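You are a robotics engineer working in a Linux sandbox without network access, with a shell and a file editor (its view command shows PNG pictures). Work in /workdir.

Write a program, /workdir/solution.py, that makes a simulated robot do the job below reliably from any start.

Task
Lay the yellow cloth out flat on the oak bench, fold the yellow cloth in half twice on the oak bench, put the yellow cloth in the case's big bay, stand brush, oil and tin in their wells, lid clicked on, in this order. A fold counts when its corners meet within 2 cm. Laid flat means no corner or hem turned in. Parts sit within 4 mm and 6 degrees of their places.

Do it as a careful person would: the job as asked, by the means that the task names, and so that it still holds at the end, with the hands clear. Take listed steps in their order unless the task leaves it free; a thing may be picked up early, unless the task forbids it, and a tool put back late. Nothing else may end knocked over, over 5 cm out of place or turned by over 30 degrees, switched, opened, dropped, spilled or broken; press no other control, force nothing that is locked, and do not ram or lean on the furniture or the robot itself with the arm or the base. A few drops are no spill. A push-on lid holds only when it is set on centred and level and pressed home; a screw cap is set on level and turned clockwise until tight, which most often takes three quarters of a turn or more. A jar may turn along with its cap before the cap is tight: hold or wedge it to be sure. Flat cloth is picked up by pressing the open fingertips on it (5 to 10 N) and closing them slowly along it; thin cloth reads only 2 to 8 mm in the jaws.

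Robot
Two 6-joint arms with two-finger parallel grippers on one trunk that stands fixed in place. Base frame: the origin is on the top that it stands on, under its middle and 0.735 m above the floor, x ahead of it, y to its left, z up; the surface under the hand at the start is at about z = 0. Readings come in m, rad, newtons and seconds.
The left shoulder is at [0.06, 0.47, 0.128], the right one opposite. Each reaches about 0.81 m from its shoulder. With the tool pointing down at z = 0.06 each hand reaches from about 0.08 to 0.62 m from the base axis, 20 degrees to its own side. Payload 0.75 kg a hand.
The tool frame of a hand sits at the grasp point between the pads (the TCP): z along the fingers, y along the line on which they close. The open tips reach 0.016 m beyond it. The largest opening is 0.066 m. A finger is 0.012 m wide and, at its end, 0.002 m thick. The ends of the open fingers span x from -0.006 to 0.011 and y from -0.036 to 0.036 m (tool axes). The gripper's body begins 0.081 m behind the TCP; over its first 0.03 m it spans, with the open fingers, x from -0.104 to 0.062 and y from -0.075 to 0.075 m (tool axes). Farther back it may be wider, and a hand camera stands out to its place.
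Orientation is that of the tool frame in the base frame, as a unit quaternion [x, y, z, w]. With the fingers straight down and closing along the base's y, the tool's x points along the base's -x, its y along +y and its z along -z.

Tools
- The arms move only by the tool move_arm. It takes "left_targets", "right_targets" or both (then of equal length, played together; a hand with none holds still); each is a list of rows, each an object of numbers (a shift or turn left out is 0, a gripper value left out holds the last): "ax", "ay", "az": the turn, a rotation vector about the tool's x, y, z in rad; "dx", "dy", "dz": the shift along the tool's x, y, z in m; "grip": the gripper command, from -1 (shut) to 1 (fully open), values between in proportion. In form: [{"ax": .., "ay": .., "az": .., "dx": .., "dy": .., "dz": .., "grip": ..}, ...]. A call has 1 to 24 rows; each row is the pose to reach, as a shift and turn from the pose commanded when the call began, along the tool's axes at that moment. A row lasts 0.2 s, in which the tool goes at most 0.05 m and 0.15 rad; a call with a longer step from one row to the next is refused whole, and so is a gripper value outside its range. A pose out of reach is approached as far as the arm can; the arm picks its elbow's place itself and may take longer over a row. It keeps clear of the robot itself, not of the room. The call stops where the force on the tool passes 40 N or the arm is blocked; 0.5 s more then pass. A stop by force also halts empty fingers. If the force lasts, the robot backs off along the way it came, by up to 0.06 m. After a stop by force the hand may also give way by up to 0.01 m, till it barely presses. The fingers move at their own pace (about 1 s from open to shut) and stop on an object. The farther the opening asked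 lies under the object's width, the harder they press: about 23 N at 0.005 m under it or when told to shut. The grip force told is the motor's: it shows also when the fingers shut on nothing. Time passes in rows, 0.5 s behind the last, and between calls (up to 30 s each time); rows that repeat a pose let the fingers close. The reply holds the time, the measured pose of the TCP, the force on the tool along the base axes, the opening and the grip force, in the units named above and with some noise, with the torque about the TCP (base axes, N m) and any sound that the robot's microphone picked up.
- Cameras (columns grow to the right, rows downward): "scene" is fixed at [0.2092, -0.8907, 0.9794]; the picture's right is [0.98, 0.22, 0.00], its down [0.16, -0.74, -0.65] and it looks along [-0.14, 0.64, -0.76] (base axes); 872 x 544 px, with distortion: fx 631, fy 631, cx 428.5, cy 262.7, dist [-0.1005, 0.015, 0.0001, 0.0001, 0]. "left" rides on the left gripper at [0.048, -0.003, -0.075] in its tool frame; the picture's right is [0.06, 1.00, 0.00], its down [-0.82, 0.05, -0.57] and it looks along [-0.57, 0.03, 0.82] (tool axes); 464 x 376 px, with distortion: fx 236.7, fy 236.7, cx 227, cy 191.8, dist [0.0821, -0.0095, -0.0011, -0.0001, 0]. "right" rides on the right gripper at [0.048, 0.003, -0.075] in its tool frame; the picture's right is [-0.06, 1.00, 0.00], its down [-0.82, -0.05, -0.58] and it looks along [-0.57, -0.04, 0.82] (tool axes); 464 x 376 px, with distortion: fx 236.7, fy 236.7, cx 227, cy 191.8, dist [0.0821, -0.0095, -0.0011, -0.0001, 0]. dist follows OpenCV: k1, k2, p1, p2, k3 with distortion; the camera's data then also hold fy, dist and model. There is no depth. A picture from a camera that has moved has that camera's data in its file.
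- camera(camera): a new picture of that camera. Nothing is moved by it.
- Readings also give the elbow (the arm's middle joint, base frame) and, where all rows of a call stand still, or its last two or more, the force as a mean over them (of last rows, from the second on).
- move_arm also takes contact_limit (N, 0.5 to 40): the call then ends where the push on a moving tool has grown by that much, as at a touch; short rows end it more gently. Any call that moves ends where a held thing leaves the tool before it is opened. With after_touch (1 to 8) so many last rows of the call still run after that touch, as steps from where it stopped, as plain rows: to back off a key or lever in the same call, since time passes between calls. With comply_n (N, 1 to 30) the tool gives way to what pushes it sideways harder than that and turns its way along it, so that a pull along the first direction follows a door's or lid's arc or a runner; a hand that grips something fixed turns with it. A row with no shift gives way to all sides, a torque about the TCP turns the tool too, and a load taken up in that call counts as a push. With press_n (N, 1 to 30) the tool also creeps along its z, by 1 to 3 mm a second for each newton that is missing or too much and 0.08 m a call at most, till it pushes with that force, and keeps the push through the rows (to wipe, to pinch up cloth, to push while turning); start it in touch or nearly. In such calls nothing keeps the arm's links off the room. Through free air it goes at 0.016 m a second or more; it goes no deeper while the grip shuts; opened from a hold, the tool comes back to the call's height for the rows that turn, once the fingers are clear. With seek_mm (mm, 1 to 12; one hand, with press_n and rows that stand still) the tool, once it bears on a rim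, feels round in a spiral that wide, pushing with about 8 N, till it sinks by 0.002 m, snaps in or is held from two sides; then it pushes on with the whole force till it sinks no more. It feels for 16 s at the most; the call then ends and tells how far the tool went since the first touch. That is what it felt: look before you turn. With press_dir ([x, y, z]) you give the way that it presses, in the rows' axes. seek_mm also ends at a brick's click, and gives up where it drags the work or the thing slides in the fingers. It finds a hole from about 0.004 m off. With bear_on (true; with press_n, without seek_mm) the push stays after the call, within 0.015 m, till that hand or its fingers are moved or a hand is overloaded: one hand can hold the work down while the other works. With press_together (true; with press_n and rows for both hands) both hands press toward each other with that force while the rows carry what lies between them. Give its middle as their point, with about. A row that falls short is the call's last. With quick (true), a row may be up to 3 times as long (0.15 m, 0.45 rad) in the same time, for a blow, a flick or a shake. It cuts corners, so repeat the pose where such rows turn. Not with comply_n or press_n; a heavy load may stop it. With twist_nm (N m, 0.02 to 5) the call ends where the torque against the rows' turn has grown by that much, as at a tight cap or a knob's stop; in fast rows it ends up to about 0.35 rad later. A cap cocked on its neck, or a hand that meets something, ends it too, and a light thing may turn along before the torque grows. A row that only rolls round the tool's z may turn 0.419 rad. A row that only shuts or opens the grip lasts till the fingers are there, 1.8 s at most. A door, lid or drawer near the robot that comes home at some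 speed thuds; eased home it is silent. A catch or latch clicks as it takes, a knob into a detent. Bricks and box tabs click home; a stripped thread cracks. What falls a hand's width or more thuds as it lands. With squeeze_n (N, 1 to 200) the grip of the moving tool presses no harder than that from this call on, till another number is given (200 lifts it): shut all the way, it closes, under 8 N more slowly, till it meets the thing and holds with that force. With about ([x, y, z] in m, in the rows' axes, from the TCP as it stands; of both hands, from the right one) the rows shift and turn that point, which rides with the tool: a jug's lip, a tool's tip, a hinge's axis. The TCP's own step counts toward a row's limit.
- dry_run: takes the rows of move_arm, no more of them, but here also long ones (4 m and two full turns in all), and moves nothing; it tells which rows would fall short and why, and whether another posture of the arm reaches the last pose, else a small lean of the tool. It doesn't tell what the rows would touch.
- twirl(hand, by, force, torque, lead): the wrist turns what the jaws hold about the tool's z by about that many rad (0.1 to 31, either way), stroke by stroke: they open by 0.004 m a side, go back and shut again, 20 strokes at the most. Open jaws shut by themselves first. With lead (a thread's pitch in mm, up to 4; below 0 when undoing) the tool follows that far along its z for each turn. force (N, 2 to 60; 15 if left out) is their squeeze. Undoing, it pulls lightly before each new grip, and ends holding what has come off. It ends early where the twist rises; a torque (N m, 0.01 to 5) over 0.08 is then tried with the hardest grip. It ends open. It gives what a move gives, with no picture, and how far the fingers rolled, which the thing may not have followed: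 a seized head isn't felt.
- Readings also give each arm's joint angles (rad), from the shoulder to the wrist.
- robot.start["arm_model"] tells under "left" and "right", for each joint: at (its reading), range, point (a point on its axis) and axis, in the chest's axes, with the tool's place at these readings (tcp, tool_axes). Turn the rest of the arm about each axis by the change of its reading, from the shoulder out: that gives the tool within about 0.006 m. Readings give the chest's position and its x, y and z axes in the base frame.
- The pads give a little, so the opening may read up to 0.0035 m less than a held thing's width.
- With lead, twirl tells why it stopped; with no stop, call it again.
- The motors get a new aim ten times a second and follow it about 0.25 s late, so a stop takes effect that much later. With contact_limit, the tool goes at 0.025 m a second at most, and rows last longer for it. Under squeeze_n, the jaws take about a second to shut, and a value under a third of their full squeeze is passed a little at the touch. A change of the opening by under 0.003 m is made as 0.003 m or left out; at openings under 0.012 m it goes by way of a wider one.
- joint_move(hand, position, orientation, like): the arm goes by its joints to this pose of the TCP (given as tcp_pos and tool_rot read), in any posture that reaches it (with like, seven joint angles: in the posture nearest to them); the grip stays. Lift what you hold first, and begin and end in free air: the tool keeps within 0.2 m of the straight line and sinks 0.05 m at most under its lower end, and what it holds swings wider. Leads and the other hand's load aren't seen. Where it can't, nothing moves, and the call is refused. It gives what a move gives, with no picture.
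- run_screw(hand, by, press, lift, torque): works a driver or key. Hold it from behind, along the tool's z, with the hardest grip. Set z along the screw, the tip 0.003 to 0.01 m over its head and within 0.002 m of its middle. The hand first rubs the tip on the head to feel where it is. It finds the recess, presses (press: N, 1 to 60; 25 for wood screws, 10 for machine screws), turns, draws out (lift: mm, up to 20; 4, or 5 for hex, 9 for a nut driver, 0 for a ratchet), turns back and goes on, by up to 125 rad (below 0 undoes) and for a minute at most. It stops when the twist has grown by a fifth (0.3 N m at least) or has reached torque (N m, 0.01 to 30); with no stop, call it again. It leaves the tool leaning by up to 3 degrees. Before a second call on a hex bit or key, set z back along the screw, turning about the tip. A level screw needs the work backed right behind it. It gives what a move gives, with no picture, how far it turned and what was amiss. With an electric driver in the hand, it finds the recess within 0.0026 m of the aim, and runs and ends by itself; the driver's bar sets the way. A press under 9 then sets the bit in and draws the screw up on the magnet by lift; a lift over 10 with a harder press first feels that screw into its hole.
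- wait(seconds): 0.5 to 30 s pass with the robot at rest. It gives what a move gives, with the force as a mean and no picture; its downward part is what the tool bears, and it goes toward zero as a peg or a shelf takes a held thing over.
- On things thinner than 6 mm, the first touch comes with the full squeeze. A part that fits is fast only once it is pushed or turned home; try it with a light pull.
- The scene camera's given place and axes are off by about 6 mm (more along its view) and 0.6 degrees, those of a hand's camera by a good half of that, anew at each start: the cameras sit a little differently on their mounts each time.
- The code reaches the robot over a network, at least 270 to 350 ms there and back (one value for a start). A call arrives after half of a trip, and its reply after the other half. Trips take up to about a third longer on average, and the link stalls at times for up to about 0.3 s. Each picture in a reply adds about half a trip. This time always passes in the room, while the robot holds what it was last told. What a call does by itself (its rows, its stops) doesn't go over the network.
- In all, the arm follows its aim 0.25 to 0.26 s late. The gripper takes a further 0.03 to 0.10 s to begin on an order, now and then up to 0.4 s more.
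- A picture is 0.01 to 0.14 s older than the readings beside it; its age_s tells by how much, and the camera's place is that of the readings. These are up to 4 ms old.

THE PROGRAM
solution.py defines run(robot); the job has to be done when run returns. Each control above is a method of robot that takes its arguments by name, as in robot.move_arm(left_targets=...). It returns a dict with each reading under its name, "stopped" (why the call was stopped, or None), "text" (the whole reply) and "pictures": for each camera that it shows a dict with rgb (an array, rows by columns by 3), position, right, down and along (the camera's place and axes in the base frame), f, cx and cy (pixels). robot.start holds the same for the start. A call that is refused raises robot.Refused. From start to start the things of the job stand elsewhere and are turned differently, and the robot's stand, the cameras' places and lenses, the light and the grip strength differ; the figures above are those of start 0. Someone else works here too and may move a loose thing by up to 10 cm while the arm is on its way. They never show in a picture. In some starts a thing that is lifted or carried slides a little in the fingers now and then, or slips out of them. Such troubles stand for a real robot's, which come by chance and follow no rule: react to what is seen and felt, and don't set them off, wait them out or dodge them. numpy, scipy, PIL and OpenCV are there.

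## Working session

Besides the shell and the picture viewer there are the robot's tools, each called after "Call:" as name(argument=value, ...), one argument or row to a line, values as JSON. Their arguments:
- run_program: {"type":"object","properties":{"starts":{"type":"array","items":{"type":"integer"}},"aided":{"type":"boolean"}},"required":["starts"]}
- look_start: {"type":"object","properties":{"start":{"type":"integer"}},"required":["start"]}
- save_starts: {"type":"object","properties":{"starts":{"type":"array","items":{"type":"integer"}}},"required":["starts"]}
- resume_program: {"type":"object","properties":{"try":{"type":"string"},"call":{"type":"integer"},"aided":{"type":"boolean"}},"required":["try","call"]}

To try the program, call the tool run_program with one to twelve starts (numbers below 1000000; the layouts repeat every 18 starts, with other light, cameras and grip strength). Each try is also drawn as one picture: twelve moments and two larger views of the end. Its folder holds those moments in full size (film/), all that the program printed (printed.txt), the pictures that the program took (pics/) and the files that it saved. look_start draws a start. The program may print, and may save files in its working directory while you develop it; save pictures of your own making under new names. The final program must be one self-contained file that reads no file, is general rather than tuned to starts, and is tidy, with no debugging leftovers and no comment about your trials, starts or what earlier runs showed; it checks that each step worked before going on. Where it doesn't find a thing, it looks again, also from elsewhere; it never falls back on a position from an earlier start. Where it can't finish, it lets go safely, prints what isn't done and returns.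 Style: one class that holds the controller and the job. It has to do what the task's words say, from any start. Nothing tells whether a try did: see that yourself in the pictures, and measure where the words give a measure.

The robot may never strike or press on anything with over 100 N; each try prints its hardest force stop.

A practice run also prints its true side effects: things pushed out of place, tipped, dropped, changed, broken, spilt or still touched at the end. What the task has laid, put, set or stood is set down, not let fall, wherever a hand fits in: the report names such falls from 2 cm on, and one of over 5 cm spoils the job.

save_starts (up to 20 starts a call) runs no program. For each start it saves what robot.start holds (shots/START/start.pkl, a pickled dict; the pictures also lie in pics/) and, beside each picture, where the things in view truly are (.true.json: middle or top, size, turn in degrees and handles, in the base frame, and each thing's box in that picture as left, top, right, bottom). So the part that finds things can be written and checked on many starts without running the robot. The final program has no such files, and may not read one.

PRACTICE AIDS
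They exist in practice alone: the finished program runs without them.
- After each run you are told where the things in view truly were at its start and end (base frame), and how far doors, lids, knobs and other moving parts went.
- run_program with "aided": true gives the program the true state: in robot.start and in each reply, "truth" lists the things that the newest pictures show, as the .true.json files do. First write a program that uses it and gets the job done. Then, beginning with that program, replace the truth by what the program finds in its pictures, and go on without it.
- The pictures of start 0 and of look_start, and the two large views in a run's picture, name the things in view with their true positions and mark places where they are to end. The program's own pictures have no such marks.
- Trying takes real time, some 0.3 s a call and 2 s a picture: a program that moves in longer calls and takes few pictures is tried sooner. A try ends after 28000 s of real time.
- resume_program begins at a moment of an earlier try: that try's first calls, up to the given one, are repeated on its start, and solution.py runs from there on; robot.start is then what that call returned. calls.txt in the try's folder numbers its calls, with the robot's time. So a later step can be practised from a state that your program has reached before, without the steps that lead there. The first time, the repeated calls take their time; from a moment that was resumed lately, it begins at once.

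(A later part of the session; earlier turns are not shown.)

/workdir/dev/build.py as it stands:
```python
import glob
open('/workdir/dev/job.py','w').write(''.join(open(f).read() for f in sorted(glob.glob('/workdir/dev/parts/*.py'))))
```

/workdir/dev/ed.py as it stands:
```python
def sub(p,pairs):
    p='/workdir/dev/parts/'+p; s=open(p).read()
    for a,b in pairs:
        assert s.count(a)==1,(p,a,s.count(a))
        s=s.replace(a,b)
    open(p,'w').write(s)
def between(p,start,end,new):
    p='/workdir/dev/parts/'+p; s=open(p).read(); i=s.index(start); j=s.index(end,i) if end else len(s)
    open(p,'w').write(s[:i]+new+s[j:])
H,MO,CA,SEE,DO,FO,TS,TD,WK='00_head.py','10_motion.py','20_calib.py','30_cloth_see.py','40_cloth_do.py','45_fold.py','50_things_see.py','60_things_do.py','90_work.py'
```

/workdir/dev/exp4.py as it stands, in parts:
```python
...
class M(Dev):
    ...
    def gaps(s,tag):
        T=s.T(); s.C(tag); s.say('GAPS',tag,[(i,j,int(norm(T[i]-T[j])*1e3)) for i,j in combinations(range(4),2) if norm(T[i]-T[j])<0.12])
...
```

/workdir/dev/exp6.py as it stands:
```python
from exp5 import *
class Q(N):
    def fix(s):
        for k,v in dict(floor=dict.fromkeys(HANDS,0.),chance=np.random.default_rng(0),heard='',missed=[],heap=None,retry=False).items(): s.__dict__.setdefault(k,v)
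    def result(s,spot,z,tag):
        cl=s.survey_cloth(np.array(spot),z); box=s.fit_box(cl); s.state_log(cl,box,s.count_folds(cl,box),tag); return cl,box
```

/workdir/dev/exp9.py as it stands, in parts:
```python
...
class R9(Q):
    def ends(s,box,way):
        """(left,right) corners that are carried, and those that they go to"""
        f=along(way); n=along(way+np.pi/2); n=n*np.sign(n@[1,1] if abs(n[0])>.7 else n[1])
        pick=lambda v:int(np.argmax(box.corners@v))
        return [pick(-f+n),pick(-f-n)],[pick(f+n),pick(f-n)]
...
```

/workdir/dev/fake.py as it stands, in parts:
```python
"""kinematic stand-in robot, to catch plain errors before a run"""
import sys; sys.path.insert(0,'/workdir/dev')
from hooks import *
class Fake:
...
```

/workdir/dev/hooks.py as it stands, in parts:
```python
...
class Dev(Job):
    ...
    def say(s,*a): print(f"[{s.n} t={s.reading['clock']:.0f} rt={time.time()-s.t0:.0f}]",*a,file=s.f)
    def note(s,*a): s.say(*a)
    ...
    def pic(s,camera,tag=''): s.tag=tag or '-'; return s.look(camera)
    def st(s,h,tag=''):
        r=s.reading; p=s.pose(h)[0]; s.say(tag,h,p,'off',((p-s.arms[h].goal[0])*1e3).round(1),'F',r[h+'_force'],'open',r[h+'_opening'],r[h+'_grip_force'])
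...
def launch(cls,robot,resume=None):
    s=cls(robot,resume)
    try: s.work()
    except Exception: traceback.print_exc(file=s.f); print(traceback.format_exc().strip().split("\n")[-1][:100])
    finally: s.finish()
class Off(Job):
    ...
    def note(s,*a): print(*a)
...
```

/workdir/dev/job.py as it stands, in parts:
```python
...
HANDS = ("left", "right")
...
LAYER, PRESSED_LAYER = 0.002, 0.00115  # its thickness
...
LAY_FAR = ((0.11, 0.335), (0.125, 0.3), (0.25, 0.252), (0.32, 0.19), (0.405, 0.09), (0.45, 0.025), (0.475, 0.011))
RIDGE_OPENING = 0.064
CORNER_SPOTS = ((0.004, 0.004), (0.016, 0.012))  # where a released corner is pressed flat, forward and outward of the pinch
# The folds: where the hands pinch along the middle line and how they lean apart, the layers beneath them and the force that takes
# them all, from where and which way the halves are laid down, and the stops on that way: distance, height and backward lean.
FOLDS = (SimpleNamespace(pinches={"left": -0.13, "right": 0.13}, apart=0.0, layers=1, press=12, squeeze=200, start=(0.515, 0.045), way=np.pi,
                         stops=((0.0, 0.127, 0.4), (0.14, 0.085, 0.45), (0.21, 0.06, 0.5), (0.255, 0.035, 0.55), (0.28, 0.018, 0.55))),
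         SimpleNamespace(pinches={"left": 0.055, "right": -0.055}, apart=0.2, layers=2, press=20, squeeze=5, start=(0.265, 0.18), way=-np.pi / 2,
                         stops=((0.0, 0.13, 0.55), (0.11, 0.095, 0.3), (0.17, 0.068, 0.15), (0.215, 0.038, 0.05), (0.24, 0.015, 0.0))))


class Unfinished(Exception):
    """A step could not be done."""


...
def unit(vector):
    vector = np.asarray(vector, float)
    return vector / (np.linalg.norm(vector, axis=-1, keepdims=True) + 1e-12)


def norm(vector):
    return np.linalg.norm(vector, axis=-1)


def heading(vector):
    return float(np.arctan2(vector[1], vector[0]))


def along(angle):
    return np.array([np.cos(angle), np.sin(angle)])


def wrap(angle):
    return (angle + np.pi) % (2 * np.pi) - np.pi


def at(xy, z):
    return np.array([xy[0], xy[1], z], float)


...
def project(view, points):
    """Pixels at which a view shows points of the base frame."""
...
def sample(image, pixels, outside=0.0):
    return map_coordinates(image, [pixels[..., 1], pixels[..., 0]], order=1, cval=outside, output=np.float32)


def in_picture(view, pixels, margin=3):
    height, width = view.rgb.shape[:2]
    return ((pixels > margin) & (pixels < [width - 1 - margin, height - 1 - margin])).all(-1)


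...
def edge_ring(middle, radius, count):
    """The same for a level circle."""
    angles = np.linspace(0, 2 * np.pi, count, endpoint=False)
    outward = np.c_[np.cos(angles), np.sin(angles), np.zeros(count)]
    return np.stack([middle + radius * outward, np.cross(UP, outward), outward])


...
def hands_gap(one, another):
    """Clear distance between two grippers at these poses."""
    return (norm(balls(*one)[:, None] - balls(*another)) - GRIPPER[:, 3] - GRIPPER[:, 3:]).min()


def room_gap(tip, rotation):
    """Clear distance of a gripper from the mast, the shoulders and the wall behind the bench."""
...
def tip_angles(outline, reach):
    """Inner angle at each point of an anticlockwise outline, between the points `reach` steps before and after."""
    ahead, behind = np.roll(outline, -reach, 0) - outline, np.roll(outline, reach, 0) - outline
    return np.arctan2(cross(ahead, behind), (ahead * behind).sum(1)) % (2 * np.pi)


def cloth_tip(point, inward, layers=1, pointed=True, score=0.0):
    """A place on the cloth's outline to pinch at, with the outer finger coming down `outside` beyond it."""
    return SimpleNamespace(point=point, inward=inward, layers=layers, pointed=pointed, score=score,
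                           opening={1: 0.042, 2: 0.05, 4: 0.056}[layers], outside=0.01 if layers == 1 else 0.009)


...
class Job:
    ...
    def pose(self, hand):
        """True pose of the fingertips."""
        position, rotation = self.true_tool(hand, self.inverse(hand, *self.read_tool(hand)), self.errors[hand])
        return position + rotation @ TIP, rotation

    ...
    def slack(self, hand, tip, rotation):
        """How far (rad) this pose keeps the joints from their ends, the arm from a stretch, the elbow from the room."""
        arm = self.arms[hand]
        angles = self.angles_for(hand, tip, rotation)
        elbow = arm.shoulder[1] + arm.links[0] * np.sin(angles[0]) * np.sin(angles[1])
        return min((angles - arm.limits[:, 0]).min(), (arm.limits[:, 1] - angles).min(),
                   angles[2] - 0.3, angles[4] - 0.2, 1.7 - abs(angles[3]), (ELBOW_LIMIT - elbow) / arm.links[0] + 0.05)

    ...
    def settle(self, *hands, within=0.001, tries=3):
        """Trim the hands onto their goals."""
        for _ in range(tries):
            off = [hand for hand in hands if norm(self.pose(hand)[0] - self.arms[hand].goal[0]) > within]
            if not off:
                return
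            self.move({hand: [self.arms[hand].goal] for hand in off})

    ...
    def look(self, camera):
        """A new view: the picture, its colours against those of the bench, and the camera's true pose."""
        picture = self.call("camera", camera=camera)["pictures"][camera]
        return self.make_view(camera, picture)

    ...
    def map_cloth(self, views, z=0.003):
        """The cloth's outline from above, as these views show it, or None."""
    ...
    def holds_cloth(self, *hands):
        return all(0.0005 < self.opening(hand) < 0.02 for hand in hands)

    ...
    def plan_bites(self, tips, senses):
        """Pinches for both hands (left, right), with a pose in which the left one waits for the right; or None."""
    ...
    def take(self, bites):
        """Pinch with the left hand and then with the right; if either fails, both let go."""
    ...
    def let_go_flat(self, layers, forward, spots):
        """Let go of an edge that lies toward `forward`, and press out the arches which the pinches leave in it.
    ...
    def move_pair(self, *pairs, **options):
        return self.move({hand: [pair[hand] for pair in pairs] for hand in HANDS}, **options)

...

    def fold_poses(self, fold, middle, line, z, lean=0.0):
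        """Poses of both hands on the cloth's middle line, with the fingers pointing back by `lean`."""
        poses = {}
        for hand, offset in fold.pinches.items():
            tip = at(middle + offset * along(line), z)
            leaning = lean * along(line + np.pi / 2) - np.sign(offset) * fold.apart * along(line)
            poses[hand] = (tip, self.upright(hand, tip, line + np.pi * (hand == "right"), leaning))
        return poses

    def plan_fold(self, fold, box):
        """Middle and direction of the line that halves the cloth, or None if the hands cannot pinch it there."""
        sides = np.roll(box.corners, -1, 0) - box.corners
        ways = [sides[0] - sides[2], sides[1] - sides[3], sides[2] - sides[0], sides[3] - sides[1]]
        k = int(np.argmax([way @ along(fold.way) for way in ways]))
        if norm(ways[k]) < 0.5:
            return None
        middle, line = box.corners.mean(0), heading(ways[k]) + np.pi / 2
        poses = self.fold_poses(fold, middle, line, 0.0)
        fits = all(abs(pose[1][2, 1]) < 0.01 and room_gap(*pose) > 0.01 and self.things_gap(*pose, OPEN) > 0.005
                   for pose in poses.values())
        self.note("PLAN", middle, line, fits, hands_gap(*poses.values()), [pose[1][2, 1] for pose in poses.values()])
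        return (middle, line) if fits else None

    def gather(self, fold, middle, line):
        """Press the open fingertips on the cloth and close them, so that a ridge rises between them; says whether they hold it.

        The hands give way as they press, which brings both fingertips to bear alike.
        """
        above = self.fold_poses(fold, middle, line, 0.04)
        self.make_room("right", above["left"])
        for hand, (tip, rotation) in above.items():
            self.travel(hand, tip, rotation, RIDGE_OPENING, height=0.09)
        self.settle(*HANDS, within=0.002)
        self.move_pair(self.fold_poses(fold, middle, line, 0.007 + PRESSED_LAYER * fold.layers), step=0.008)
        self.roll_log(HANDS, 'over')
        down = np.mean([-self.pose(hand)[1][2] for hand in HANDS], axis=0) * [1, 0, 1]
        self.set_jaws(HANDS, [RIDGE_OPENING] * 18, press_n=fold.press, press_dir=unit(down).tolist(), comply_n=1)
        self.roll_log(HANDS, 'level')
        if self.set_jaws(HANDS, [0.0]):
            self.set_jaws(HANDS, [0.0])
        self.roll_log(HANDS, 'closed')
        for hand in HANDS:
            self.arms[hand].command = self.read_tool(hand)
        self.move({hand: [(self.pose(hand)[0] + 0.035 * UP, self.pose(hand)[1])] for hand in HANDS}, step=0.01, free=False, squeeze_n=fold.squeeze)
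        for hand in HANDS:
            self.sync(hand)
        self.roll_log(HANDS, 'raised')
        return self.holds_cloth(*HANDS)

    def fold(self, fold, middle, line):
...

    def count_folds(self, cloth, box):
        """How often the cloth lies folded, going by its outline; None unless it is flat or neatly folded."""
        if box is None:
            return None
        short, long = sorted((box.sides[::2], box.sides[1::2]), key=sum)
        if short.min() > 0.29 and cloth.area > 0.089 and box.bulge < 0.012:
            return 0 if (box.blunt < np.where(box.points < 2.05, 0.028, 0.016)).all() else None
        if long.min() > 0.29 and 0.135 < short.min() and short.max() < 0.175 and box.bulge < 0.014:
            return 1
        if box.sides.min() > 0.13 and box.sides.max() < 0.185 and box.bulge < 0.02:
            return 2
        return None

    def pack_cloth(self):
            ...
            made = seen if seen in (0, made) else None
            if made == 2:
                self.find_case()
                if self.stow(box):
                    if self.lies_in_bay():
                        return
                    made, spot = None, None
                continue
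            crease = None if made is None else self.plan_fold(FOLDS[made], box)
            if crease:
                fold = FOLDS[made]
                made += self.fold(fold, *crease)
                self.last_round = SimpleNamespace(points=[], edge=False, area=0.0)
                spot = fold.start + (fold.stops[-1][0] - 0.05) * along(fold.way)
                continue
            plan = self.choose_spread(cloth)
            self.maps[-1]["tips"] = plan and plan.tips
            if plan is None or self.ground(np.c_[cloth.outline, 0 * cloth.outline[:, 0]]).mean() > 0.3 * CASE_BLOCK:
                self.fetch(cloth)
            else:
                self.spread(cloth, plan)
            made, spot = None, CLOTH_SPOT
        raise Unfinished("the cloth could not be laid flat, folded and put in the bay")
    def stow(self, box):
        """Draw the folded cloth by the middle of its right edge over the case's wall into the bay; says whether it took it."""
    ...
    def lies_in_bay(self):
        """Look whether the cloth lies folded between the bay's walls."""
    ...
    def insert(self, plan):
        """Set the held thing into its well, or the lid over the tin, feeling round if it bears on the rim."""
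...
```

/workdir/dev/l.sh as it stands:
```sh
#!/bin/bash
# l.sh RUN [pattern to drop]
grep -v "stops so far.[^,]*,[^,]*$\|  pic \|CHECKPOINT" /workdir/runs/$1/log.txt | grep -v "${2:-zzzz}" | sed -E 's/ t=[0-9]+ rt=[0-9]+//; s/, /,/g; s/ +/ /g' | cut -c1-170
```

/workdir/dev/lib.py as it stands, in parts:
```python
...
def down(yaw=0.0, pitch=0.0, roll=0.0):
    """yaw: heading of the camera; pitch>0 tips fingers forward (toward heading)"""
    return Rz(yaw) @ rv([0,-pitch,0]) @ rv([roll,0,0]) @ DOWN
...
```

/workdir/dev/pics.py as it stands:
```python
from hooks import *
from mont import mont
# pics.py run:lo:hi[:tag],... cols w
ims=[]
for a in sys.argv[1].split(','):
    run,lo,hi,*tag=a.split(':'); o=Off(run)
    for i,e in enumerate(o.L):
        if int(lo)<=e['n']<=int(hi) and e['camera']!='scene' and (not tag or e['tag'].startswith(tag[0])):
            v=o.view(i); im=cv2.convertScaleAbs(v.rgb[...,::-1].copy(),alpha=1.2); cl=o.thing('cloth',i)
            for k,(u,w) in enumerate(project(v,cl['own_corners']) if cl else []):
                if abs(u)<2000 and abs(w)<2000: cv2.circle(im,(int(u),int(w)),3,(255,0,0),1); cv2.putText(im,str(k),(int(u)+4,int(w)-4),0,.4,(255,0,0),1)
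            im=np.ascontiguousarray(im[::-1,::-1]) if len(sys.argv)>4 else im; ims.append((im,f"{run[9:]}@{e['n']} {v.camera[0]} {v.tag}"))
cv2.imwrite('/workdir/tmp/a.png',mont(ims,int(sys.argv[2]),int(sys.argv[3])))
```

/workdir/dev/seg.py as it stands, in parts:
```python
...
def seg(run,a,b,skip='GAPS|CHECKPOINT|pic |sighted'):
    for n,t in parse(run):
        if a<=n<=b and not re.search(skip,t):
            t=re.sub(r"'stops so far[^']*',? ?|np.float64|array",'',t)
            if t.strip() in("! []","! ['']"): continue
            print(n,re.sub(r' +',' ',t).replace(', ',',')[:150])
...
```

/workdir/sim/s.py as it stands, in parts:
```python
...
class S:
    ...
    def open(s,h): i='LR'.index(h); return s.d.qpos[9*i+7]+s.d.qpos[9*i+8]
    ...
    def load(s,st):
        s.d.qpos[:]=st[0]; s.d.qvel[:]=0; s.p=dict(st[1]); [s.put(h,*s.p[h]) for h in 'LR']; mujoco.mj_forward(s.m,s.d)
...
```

View /workdir/tmp/a.png

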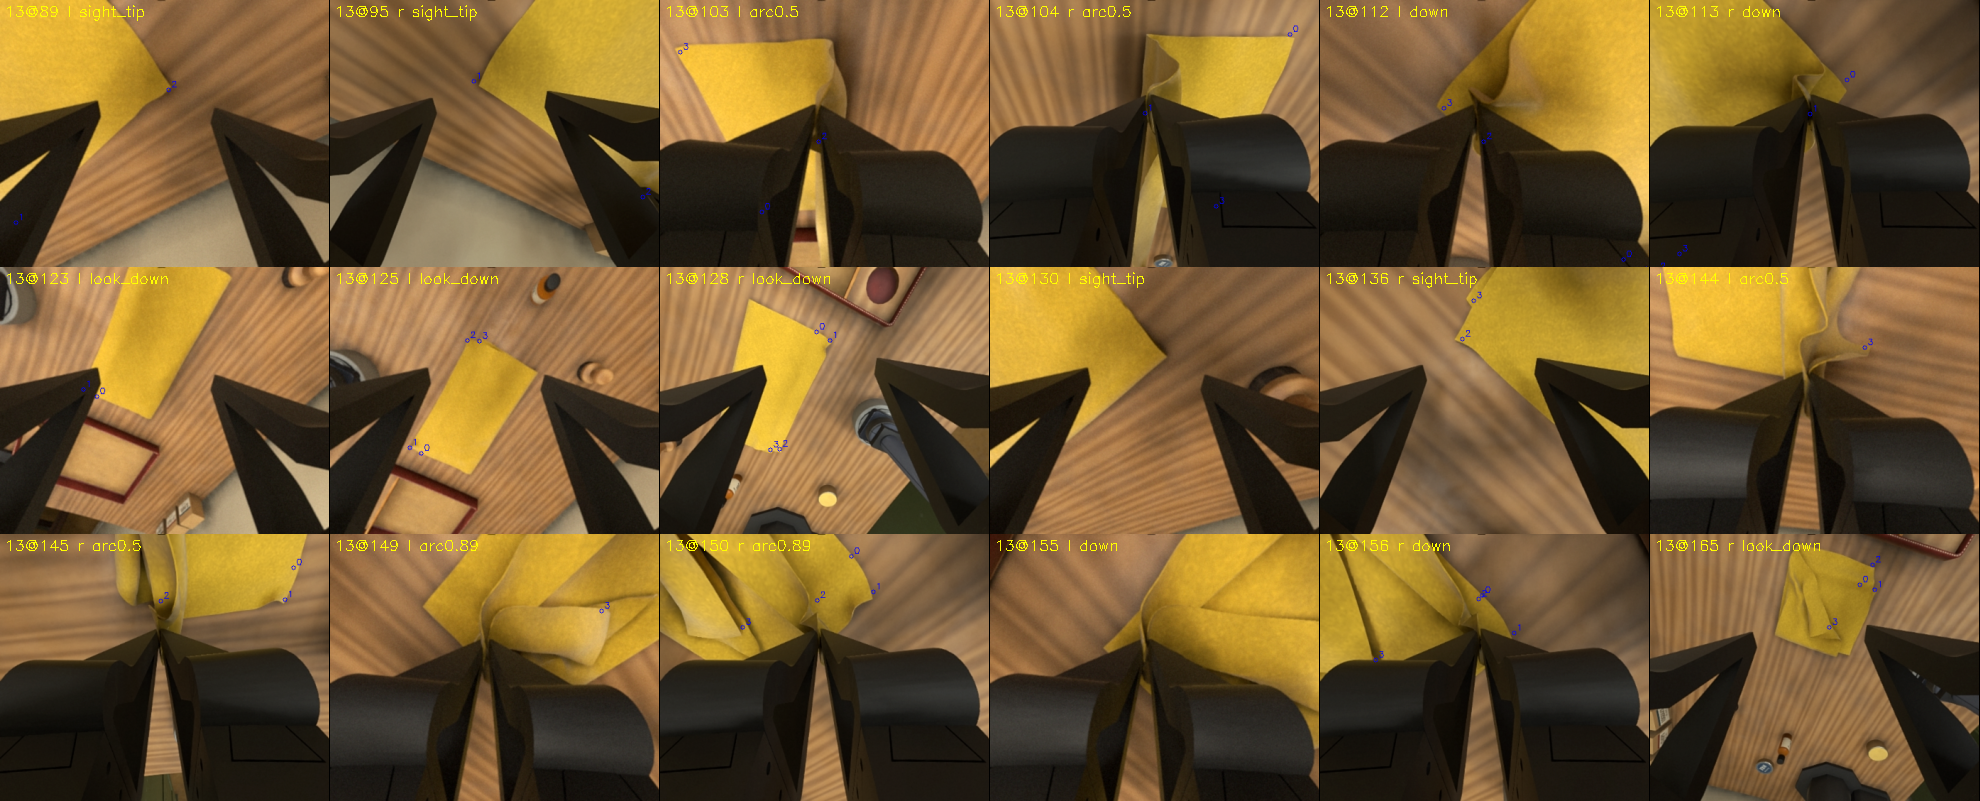

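```bash
cd /workdir/dev; cp -r parts parts_drape
cat > /tmp/e.py <<'E'
import sys; sys.path.insert(0,'/workdir/dev')
from ed import *
between(H,'RIDGE_OPENING','class Unfinished','''CORNER_SPOTS = ((0.004, 0.004), (0.016, 0.012))  # where a released corner is pressed flat, forward and outward of the pinch
# The folds: their direction, the layers held, the hands' senses, and how far the left hand ends behind and inside the corner beneath.
FOLDS = (SimpleNamespace(way=0.0, layers=1, senses=(-1, 1), inset=(0.022, 0.017)),
         SimpleNamespace(way=-np.pi / 2, layers=2, senses=(1, -1), inset=(0.028, 0.022)))
# How far the carried corners are from their goal, and how high, as they come down.
FOLD_ARC = ((0.135, 0.1), (0.095, 0.085), (0.06, 0.062), (0.03, 0.04), (0.01, 0.024))
TURNING_POINT = 0.135  # x to which the flat cloth is drawn before its first fold


''')
between(FO,'    def fold_poses','    def count_folds','''    def plan_fold(self, fold, box):
        """How the hands take two corners of the cloth, and the corners that these are to meet; or None."""
        way, left = along(fold.way), along(fold.way + np.pi / 2)
        taken, goals = ([np.argmax(box.corners @ (end * way + side * left)) for side in (1, -1)] for end in (-1, 1))
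        forward = box.corners[goals].mean(0) - box.corners[taken].mean(0)
        if norm(forward) < 0.28:
            return None
        plans = []
        for skews in product((0.0, 0.2, 0.4), repeat=2):
            bites = self.plan_bites([cloth_tip(box.tips[k], heading(forward) - side * (np.pi / 4 - skew), fold.layers)
                                     for k, side, skew in zip(taken, (1, -1), skews)], fold.senses)
            if bites:
                plans.append((bites.cost + 0.8 * sum(skews), bites))
        if not plans:
            return None
        bites = min(plans, key=lambda plan: plan[0])[1]
        self.note("PLAN", [(round(b.yaw, 2), b.tilt, round(b.inward, 2)) for b in (bites.left, bites.right)])
        return SimpleNamespace(bites=bites, goals=box.corners[goals], forward=unit(forward))

    def corner_ahead(self, hand, guess, outward, z):
        """The corner of the cloth that this hand sees on the bench near `guess`, pointing `outward`; or None."""
        view = self.look(hand)
        cloth = self.map_cloth([view], z)
        near = cloth and norm(cloth.outline - guess) < 0.06
        if cloth is None or not near.any():
            return None
        k = np.where(near, cloth.outline @ outward, -np.inf).argmax()
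        ring = project(view, edge_ring(at(cloth.outline[k], z), 0.006, 12)[0])
        seen = in_picture(view, ring).all() and sample(view.robot, ring).max() < 0.5
        self.note("corner", hand, cloth.outline[k], (cloth.outline[k] - guess).round(3), seen, tip_angles(cloth.outline, 14)[k].round(2))
        return cloth.outline[k] if seen and tip_angles(cloth.outline, 14)[k] < 2.5 else None

    def fold(self, fold, plan):
        """Carry two corners over to the opposite ones and lay them down there; says whether they were held all the way.

        The cloth turns over on the way, so the jaws turn to let it trail from their other side.
        """
        if not self.take(plan.bites):
            return False
        self.C("taken")
        bites, goals, forward = {"left": plan.bites.left, "right": plan.bites.right}, plan.goals, plan.forward
        start, edge = (bites["left"].grip + bites["right"].grip) / 2, bites["left"].grip - bites["right"].grip
        span = norm(edge) + 0.011

        def carry(stops, **options):
            left = along(heading(forward) + np.pi / 2)
            self.move_pair(*[self.pair(middle, span, z, {
                hand: bite.yaw + wrap(heading(forward) - heading(plan.forward))
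                - 2 * share * wrap(bite.inward - heading(plan.forward)) for hand, bite in bites.items()}, heading(left))
                for middle, z, share in stops], **options)
            self.C(f"carry {self.pose('left')[0].round(3)} {self.pose('right')[0].round(3)}")

        def landing():
            left = along(heading(forward) + np.pi / 2)
            corner = goals[0] if fold.layers > 1 else goals.mean(0) + (span / 2 + fold.inset[1]) * left
            return corner - fold.inset[0] * forward - (fold.inset[1] + span / 2) * left

        if fold.layers == 1:
            back = start + (TURNING_POINT - start[0]) / forward[0] * forward
            carry([(start, 0.04, 0.0), ((start + back) / 2, 0.1, 0.3), (back, 0.15, 0.5)], step=0.015)
            goals = goals + (back + 0.195 * forward - goals.mean(0)) @ forward * forward
        else:
            carry([(start + 0.02 * forward, 0.035, 0.0), (start + 0.06 * forward, 0.07, 0.2)], step=0.015)
        carry([(landing() - FOLD_ARC[0][0] * forward, FOLD_ARC[0][1], 0.55)], step=0.015)
        left = along(heading(forward) + np.pi / 2)
        seen = [self.corner_ahead(hand, goal, forward + side * left, LAYER * fold.layers)
                for hand, goal, side in zip(HANDS, goals, (1, -1))]
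        shifts = [corner - goal for corner, goal in zip(seen, goals) if corner is not None]
        goals = goals + (shifts if shifts else 0.0)
        if fold.layers == 1:
            forward = along(heading(goals[0] - goals[1]) - np.pi / 2)
        for (short, z), share in zip(FOLD_ARC[1:], (0.75, 0.9, 1.0, 1.0)):
            carry([(landing() - short * forward, z, share)], step=0.012)
        carry([(landing(), 0.006 + 2 * LAYER * fold.layers, 1.0)], step=0.008)
        self.settle(*HANDS, within=0.0015, tries=2)
        self.gaps('down'); self.st('left'); self.st('right'); self.pic('left', 'down'); self.pic('right', 'down')
        held = self.holds_cloth(*HANDS)
        self.let_go_flat(2 * fold.layers, forward, CORNER_SPOTS)
        self.gaps('folded')
        return held

''')
sub(FO,[('''            crease = None if made is None else self.plan_fold(FOLDS[made], box)
            if crease:
                fold = FOLDS[made]
                made += self.fold(fold, *crease)
''','''            plan = None if made is None else self.plan_fold(FOLDS[made], box)
            if plan:
                fold = FOLDS[made]
                made += self.fold(fold, plan)
'''),('''                spot = fold.start + (fold.stops[-1][0] - 0.05) * along(fold.way)
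''','''                spot = (self.pose("left")[0] + self.pose("right")[0])[:2] / 2 - 0.07 * plan.forward
''')])
E
python3 /tmp/e.py; python3 build.py
cat > /workdir/solution.py <<'E'
import sys; sys.path.insert(0,'/workdir/dev')
from exp6 import *
class Exp(Q):
    def work(s):
        s.fix(); s.heap=None; cl,box=s.old('040_start13',87); s.C('start')
        p=s.plan_fold(FOLDS[0],box)
        if not p or not s.fold(FOLDS[0],p): return
        cl,box=s.result((.26,.05),.005,1)
        p=s.plan_fold(FOLDS[1],box)
        if not p or not s.fold(FOLDS[1],p): return
        cl,box=s.result((.26,-.03),.008,2)
        s.stow(box); s.lies_in_bay()
def run(robot): launch(Exp,robot,'/workdir/runs/040_start13/ck_87.pkl')
E
cat > /tmp/r3.py <<'E'
import sys; sys.path.insert(0,'/workdir/dev'); sys.path.insert(0,'/workdir')
from fake import *
from exp6 import *
os.chdir('/workdir/tmp')
F=Fake(13); ck='/workdir/runs/040_start13/ck_87.pkl'
r=pickle.load(open(ck,'rb'))['reading']; F.r.update({k:v for k,v in r.items() if k not in('text','stopped','pictures')}); F.start.update(F.r)
s=Q(F,ck); s.fix(); s.heap=None; s.sight_tip=lambda h,b:b.point; s.holds_cloth=lambda *h:True
op=s.pair
def pair(*a,**k):
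    P=op(*a,**k); s.say('PAIR',[mm(P[h][0]) for h in HANDS],[P[h][1][:2,2].round(2).tolist() for h in HANDS],mm([hands_gap(*P.values())]+[room_gap(*p) for p in P.values()]),[round(float(s.slack(h,*P[h])),2) for h in HANDS]); return P
s.pair=pair
for k,C in ((0,[[.19,-.108],[.5,-.1],[.492,.204],[.182,.202]]),(0,[[.135,-.122],[.445,-.122],[.445,.19],[.135,.19]]),(1,[[.18,-.108],[.335,-.104],[.328,.204],[.172,.202]])):
  C=np.array(C); box=SimpleNamespace(corners=C,tips=C)
  t=time.time(); p=s.plan_fold(FOLDS[k],box)
  if p: s.fold(FOLDS[k],p)
  print(time.time()-t)
print(''.join(l[:170] for l in open('log.txt') if 'PLAN' in l or 'tight' in l or 'PAIR' in l))
E
python3 /tmp/r3.py | sed 's/np.float64//g'
```

```text
0.4359307289123535
0.37651801109313965
0.49000072479248047
[87 t=189 rt=0] PLAN [(-2.34, 0.0, -0.77), (2.37, 0.0, 0.8)]
[96 t=214 rt=0] PAIR [[206, 185, 40], [211, -91, 40]] [[0.0, 0.0], [0.0, 0.0]] [88, 109, 69] [0.55, 0.89]
[96 t=214 rt=0] PAIR [[170, 185, 100], [174, -91, 100]] [[0.0, 0.0], [0.0, 0.0]] [46, 94, 63] [0.44, 0.95]
[96 t=214 rt=0] PAIR [[133, 184, 150], [137, -92, 150]] [[0.0, 0.0], [0.0, 0.0]] [38, 83, 48] [0.36, 0.8]
[97 t=217 rt=0] PAIR [[171, 185, 100], [175, -91, 100]] [[0.0, 0.0], [0.0, 0.0]] [38, 121, 73] [0.44, 0.95]
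[100 t=219 rt=0] PAIR [[209, 184, 85], [217, -92, 85]] [[0.0, 0.0], [0.0, 0.0]] [51, 152, 105] [0.5, 0.95]
[101 t=221 rt=0] PAIR [[244, 185, 62], [252, -91, 62]] [[0.0, 0.0], [0.0, 0.0]] [70, 177, 140] [0.56, 0.88]
[102 t=222 rt=0] PAIR [[274, 186, 40], [282, -90, 40]] [[0.0, 0.0], [0.0, 0.0]] [88, 203, 172] [0.61, 0.8]
[103 t=224 rt=0] PAIR [[294, 186, 24], [302, -89, 24]] [[0.0, 0.0], [0.0, 0.0]] [88, 220, 191] [0.64, 0.75]
[104 t=225 rt=0] PAIR [[304, 187, 10], [312, -89, 10]] [[0.0, 0.0], [0.0, 0.0]] [88, 210, 201] [0.67, 0.71]
[112 t=238 rt=0] PLAN [(-2.36, 0.0, -0.79), (2.36, 0.0, 0.79)]
[121 t=262 rt=0] PAIR [[158, 173, 40], [158, -105, 40]] [[0.0, 0.0], [0.0, 0.0]] [90, 65, 23] [0.55, 0.84]
[121 t=262 rt=0] PAIR [[146, 173, 100], [146, -105, 100]] [[0.0, 0.0], [0.0, 0.0]] [48, 67, 38] [0.45, 0.97]
[121 t=262 rt=0] PAIR [[135, 173, 150], [135, -105, 150]] [[0.0, 0.0], [0.0, 0.0]] [40, 77, 52] [0.4, 0.81]
[122 t=265 rt=0] PAIR [[173, 173, 100], [173, -105, 100]] [[0.0, 0.0], [0.0, 0.0]] [40, 116, 80] [0.47, 0.96]
[125 t=266 rt=1] PAIR [[213, 173, 85], [213, -105, 85]] [[0.0, 0.0], [0.0, 0.0]] [53, 147, 108] [0.53, 0.99]
[126 t=268 rt=1] PAIR [[248, 173, 62], [248, -105, 62]] [[0.0, 0.0], [0.0, 0.0]] [72, 172, 141] [0.59, 0.92]
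[127 t=270 rt=1] PAIR [[278, 173, 40], [278, -105, 40]] [[0.0, 0.0], [0.0, 0.0]] [90, 199, 173] [0.64, 0.85]
[128 t=271 rt=1] PAIR [[298, 173, 24], [298, -105, 24]] [[0.0, 0.0], [0.0, 0.0]] [90, 217, 192] [0.67, 0.79]
[129 t=273 rt=1] PAIR [[308, 173, 10], [308, -105, 10]] [[0.0, 0.0], [0.0, 0.0]] [90, 208, 202] [0.7, 0.75]
[137 t=285 rt=1] PLAN [(-0.76, 0.0, -2.33), (3.95, -0.6, -0.76)]
[147 t=311 rt=1] PAIR [[306, 155, 35], [197, 153, 35]] [[-0.33, -0.01], [0.0, 0.29]] [27, 171, 66] [0.75, 0.19]
[147 t=311 rt=1] PAIR [[307, 115, 70], [198, 113, 70]] [[-0.21, -0.01], [0.23, 0.1]] [35, 168, 30] [0.78, 0.18]
[148 t=314 rt=1] PAIR [[309, 58, 100], [200, 56, 100]] [[-0.28, -0.01], [0.28, 0.01]] [37, 151, 19] [0.58, 0.46]
[151 t=315 rt=1] PAIR [[310, 18, 85], [201, 16, 85]] [[-0.21, -0.01], [0.21, 0.01]] [29, 164, 24] [0.42, 0.68]
[152 t=317 rt=1] PAIR [[311, -17, 62], [202, -19, 62]] [[-0.21, -0.01], [0.21, 0.01]] [38, 173, 27] [0.17, 0.77]
[153 t=319 rt=1] PAIR [[312, -47, 40], [203, -49, 40]] [[-0.21, -0.14], [0.28, 0.01]] [37, 180, 25] [0.22, 0.83]
[154 t=320 rt=1] PAIR [[312, -67, 24], [203, -69, 24]] [[-0.19, -0.18], [0.28, 0.01]] [36, 182, 26] [0.16, 0.78]
[155 t=322 rt=1] PAIR [[312, -77, 14], [203, -79, 14]] [[-0.18, -0.23], [0.28, 0.01]] [36, 183, 28] [0.21, 0.73]
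```

Call:
resume_program(
  try="040_start13",
  call=87,
  aided=true,
)

```text
start 13: the program ran to its end; ended at 338 s after 74 calls; force stops 0; side effects: none; picture: runs/070_start13/film.png
truly, at the start (base frame, m): yellow cloth middle [0.238, 0.033, 0.016], its own corners [[0.206, 0.069, 0.001], [0.161, -0.026, 0.001], [0.299, -0.038, 0.001], [0.265, 0.174, 0.002]], 30% lying open; oak bench top [0.225, 0.035, 0.0], turned -90.0 degrees; small wax tin middle [-0.005, 0.255, 0.013], turned 74.0 degrees; small oil bottle middle [0.24, 0.317, 0.04], turned -78.0 degrees; round polish brush middle [0.412, 0.261, 0.032], turned -137.0 degrees; small wax tin lid middle [0.277, 0.457, 0.006], turned 69.0 degrees; small carton of corners middle [0.59, -0.481, 0.025], turned -86.0 degrees; small carton of zip pulls middle [0.59, -0.403, 0.029], turned -90.0 degrees; small carton of sliders middle [0.59, -0.325, 0.033], turned -93.0 degrees; care case middle [0.24, -0.29, 0.016], turned -90.0 degrees; small carton of toggles middle [0.59, 0.331, 0.025], turned -85.0 degrees; small carton of clasps middle [0.59, 0.409, 0.029], turned -93.0 degrees
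truly, at the end (base frame, m): yellow cloth middle [0.251, -0.051, 0.004], its own corners [[0.336, -0.114, 0.005], [0.34, -0.111, 0.004], [0.305, -0.115, 0.02], [0.298, -0.113, 0.012]], 26% lying open; case's big bay top [0.287, -0.29, 0.005], turned -90.0 degrees; small wax tin middle [-0.005, 0.255, 0.013], turned 74.0 degrees; small oil bottle middle [0.24, 0.317, 0.04], turned -78.0 degrees; round polish brush middle [0.412, 0.261, 0.032], turned -137.0 degrees; small wax tin lid middle [0.277, 0.457, 0.006], turned 69.0 degrees; small carton of strap ends middle [0.59, 0.487, 0.033], turned -91.0 degrees; care case middle [0.24, -0.29, 0.016], turned -90.0 degrees; small carton of clasps middle [0.59, 0.409, 0.029], turned -93.0 degrees; small carton of key rings middle [0.59, 0.565, 0.025], turned -86.0 degrees; small carton of toggles middle [0.59, 0.331, 0.025], turned -85.0 degrees; small carton of sliders middle [0.59, -0.325, 0.033], turned -93.0 degrees; small carton of zip pulls middle [0.59, -0.403, 0.029], turned -90.0 degrees
AttributeError: 'Exp' object has no attribute 'packed'. Did you mean: 'pack'?
```

```bash
cd /workdir/dev; ./l.sh 070_start13 | sed 's/np.float64//g'; python3 pics.py 070_start13:87:190 6 330
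```

```text
[87] CLOTH start [[193,-110,1],[503,-99,9],[493,204,5],[182,202,5]] 0.98 0.009
[87] PLAN [(-2.34,0.0,-0.77),(2.37,0.0,0.8)]
[89] sighted left [-1. -1.]
[91] closed left [0.1993 0.1853 0.0036] off [ 11.2 -11.9 -4.5] F [-5.2,7.6,11.2] open 0.0015 33.2
[92] pinch left [0.1802 0.2048] yaw -2.34 tilt 0.0 True 0.0015
[95] sighted right [-3. 3.]
[97] closed right [ 0.2054 -0.0805 0.0052] off [11. 13. -2.9] F [-3.7,-8.8,10.8] open 0.0017 33.1
[98] pinch right [ 0.1867 -0.1014] yaw 2.37 tilt 0.0 True 0.0017
[98] CLOTH taken [[212,-86,7],[497,-98,9],[488,204,5],[207,177,37]] 0.95 0.037
[99] CLOTH carry [0.131 0.185 0.148] [ 0.136 -0.086 0.144] [[139,-88,140],[336,-95,9],[323,203,5],[135,184,170]] 0.66 0.17
[100] CLOTH carry [0.171 0.185 0.104] [ 0.174 -0.085 0.104] [[177,-87,99],[336,-96,9],[322,203,5],[173,185,126]] 0.57 0.126
[101] corner left [0.323 0.2074] [-0.001 -0. ] True 1.6
[102] corner right [ 0.3398 -0.0896] [0.004 0.012] False 1.66
[103] CLOTH carry [0.206 0.185 0.083] [ 0.217 -0.087 0.083] [[220,-89,79],[338,-97,9],[320,203,5],[206,186,105]] 0.55 0.105
[104] CLOTH carry [0.241 0.185 0.061] [ 0.252 -0.087 0.063] [[255,-90,58],[342,-99,9],[318,202,5],[240,186,84]] 0.54 0.084
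[105] CLOTH carry [0.273 0.188 0.04 ] [ 0.282 -0.085 0.04 ] [[285,-88,36],[342,-99,9],[318,202,5],[271,188,63]] 0.49 0.063
[106] CLOTH carry [0.291 0.187 0.024] [ 0.303 -0.085 0.024] [[306,-88,19],[343,-99,9],[318,202,5],[289,187,47]] 0.47 0.047
[107] CLOTH carry [0.302 0.187 0.01 ] [ 0.313 -0.084 0.011] [[316,-87,7],[347,-97,9],[318,202,5],[301,187,34]] 0.47 0.034
[107] CLOTH down [[316,-87,7],[347,-97,9],[318,202,5],[301,187,34]] 0.47 0.034
[107] GAPS down [(0,1,32),(2,3,36)]
[107] left [0.3016 0.1874 0.0102] off [-0.1 -0.6 0.2] F [-5.5,3.7,1.0] open 0.0017 33.0
[107] right [ 0.3132 -0.0841 0.0113] off [ 0.6 -0.2 1.3] F [-6.1,-7.5,1.8] open 0.0013 33.1
[110] CLOTH released [[338,-78,5],[346,-98,7],[318,201,4],[327,200,2]] 0.48 0.026
[112] CLOTH ironed [[342,-91,8],[346,-99,6],[318,202,3],[327,200,2]] 0.48 0.026
[113] CLOTH ironed [[342,-91,8],[347,-99,6],[318,202,3],[327,200,1]] 0.48 0.026
[114] CLOTH folded [[342,-91,8],[347,-99,6],[318,202,3],[327,200,1]] 0.48 0.026
[114] GAPS folded [(0,1,9),(2,3,9)]
[120] CLOTH survey [[342,-91,8],[347,-99,6],[318,202,3],[327,200,1]] 0.48 0.026
[120] GAPS survey [(0,1,9),(2,3,9)]
[120] STATE seen 1 made 1 area 0.0456 open 0.48 ([315,138,307,155],11,[5,2,1,6],[1.9,1.8,1.9,2.2])
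[120] PLAN [(-0.71,0.0,-2.28),(4.01,-0.6,-0.71)]
[122] sighted left [ 4. -1.]
[124] closed left [0.2991 0.1786 0.004 ] off [-15.3 -13.6 -5.3] F [-1.2,5.1,9.2] open 0.002 33.4
[125] pinch left [0.3248 0.2044] yaw -0.71 tilt 0.0 True 0.002
[129] sighted right [-0. 11.]
[131] closed right [0.2018 0.187 0.0106] off [ 16.4 -13.1 1.3] F [-0.8,14.3,11.2] open 0.0024 32.9
[132] pinch right [0.1732 0.2105] yaw 4.01 tilt -0.6 True 0.0022
[132] CLOTH taken [[341,-83,7],[344,-90,6],[296,170,24],[302,165,16]] 0.45 0.027
[133] CLOTH carry [0.307 0.123 0.067] [0.205 0.112 0.057] [[342,-87,7],[345,-94,6],[305,121,74],[310,118,65]] 0.37 0.08
[134] CLOTH carry [0.304 0.065 0.098] [0.2 0.059 0.099] [[342,-86,7],[345,-93,6],[303,59,106],[308,61,96]] 0.3 0.113
[135] corner left [ 0.3438 -0.0906] [0.004 0.005] False 1.41
[136] corner right [ 0.19 -0.1113] [-0.012 -0. ] False 1.49
[137] CLOTH carry [0.306 0.025 0.087] [0.205 0.016 0.086] [[342,-86,7],[345,-93,6],[304,17,94],[309,21,85]] 0.28 0.099
[138] CLOTH carry [ 0.308 -0.011 0.062] [ 0.206 -0.018 0.064] [[342,-86,7],[345,-93,6],[308,-19,69],[312,-15,60]] 0.27 0.075
[139] CLOTH carry [ 0.31 -0.042 0.038] [ 0.21 -0.048 0.041] [[342,-86,7],[345,-93,6],[310,-50,46],[313,-45,36]] 0.25 0.052
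[140] CLOTH carry [ 0.311 -0.061 0.024] [ 0.21 -0.069 0.026] [[342,-88,6],[345,-94,4],[311,-69,32],[315,-65,22]] 0.26 0.038
[141] CLOTH carry [ 0.313 -0.07 0.013] [ 0.212 -0.077 0.017] [[340,-94,9],[346,-92,7],[313,-78,21],[316,-74,11]] 0.25 0.028
[143] CLOTH down [[342,-95,8],[347,-92,5],[313,-79,24],[316,-75,14]] 0.25 0.03
[143] GAPS down [(0,1,6),(0,2,36),(0,3,33),(1,2,41),(1,3,36),(2,3,11)]
[143] left [ 0.313 -0.0712 0.0161] off [-2.4 -1.4 2.1] F [-4.7,-1.2,-1.5] open 0.0018 32.8
[143] right [ 0.2118 -0.0786 0.0146] off [ 1.4 -0.3 0.6] F [5.3,6.8,2.4] open 0.0022 33.5
[146] ! ['left hand out of reach,approached as far as the arm can: row 6 (row 6: joint 2 at its end (1 is at the shoulder); short by 0.027 m and 0.035 rad)']
[146] CLOTH released [[344,-96,6],[348,-94,4],[321,-93,21],[316,-88,10]] 0.26 0.034
[148] CLOTH ironed [[338,-105,5],[343,-102,4],[307,-102,23],[302,-99,12]] 0.26 0.028
[149] CLOTH ironed [[336,-114,5],[340,-111,4],[305,-115,20],[298,-113,12]] 0.25 0.028
[150] CLOTH folded [[336,-114,5],[340,-111,4],[305,-115,20],[298,-113,12]] 0.26 0.028
[150] GAPS folded [(0,1,5),(0,2,34),(0,3,38),(1,2,38),(1,3,42),(2,3,10)]
[152] ! ['left hand out of reach,approached as far as the arm can: row 1 (row 1: the arm is stretched; short by 0.012 m and 0.017 rad)']
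[157] CLOTH survey [[336,-114,5],[340,-111,4],[305,-115,20],[298,-113,12]] 0.26 0.028
[157] GAPS survey [(0,1,5),(0,2,34),(0,3,38),(1,2,38),(1,3,42),(2,3,10)]
[157] STATE seen 2 made 2 area 0.0243 open 0.26 ([152,157,156,159],5,[1,5,6,4],[2.0,1.9,2.2,2.2])
[159] ! ['right hand out of reach,approached as far as the arm can: row 2 (row 2: joint 5 at its end (1 is at the shoulder); short by 0.006 m and 0.0 rad)']
[161] case [-0.9 0.4 3. ] 126 138 54.0
Traceback (most recent call last):
 File "/workdir/dev/hooks.py",line 62,in launch
 try: s.work()
 ~~~~~~^^
 File "solution.py",line 12,in work
 s.stow(box); s.lies_in_bay()
 ~~~~~~~~~~~~~^^
 File "/workdir/dev/job.py",line 1471,in lies_in_bay
 cloth = self.map_cloth([self.find_case()],0.012)
 ~~~~~~~~~~~~~~^^
 File "/workdir/dev/job.py",line 1618,in find_case
 if view and self.follow_case(view,np.zeros(2)):
 ~~~~~~~~~~~~~~~~^^^^^^^^^^^^^^^^^^^
 File "/workdir/dev/job.py",line 1611,in follow_case
 self.move_case(fit.x)
 ~~~~~~~~~~~~~~^^^^^^^
 File "/workdir/dev/job.py",line 1593,in move_case
 for name in set(self.feet) & set(self.packed):
 ^^^^^^^^^^^
AttributeError: 'Exp' object has no attribute 'packed'. Did you mean: 'pack'?
[161] END
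```

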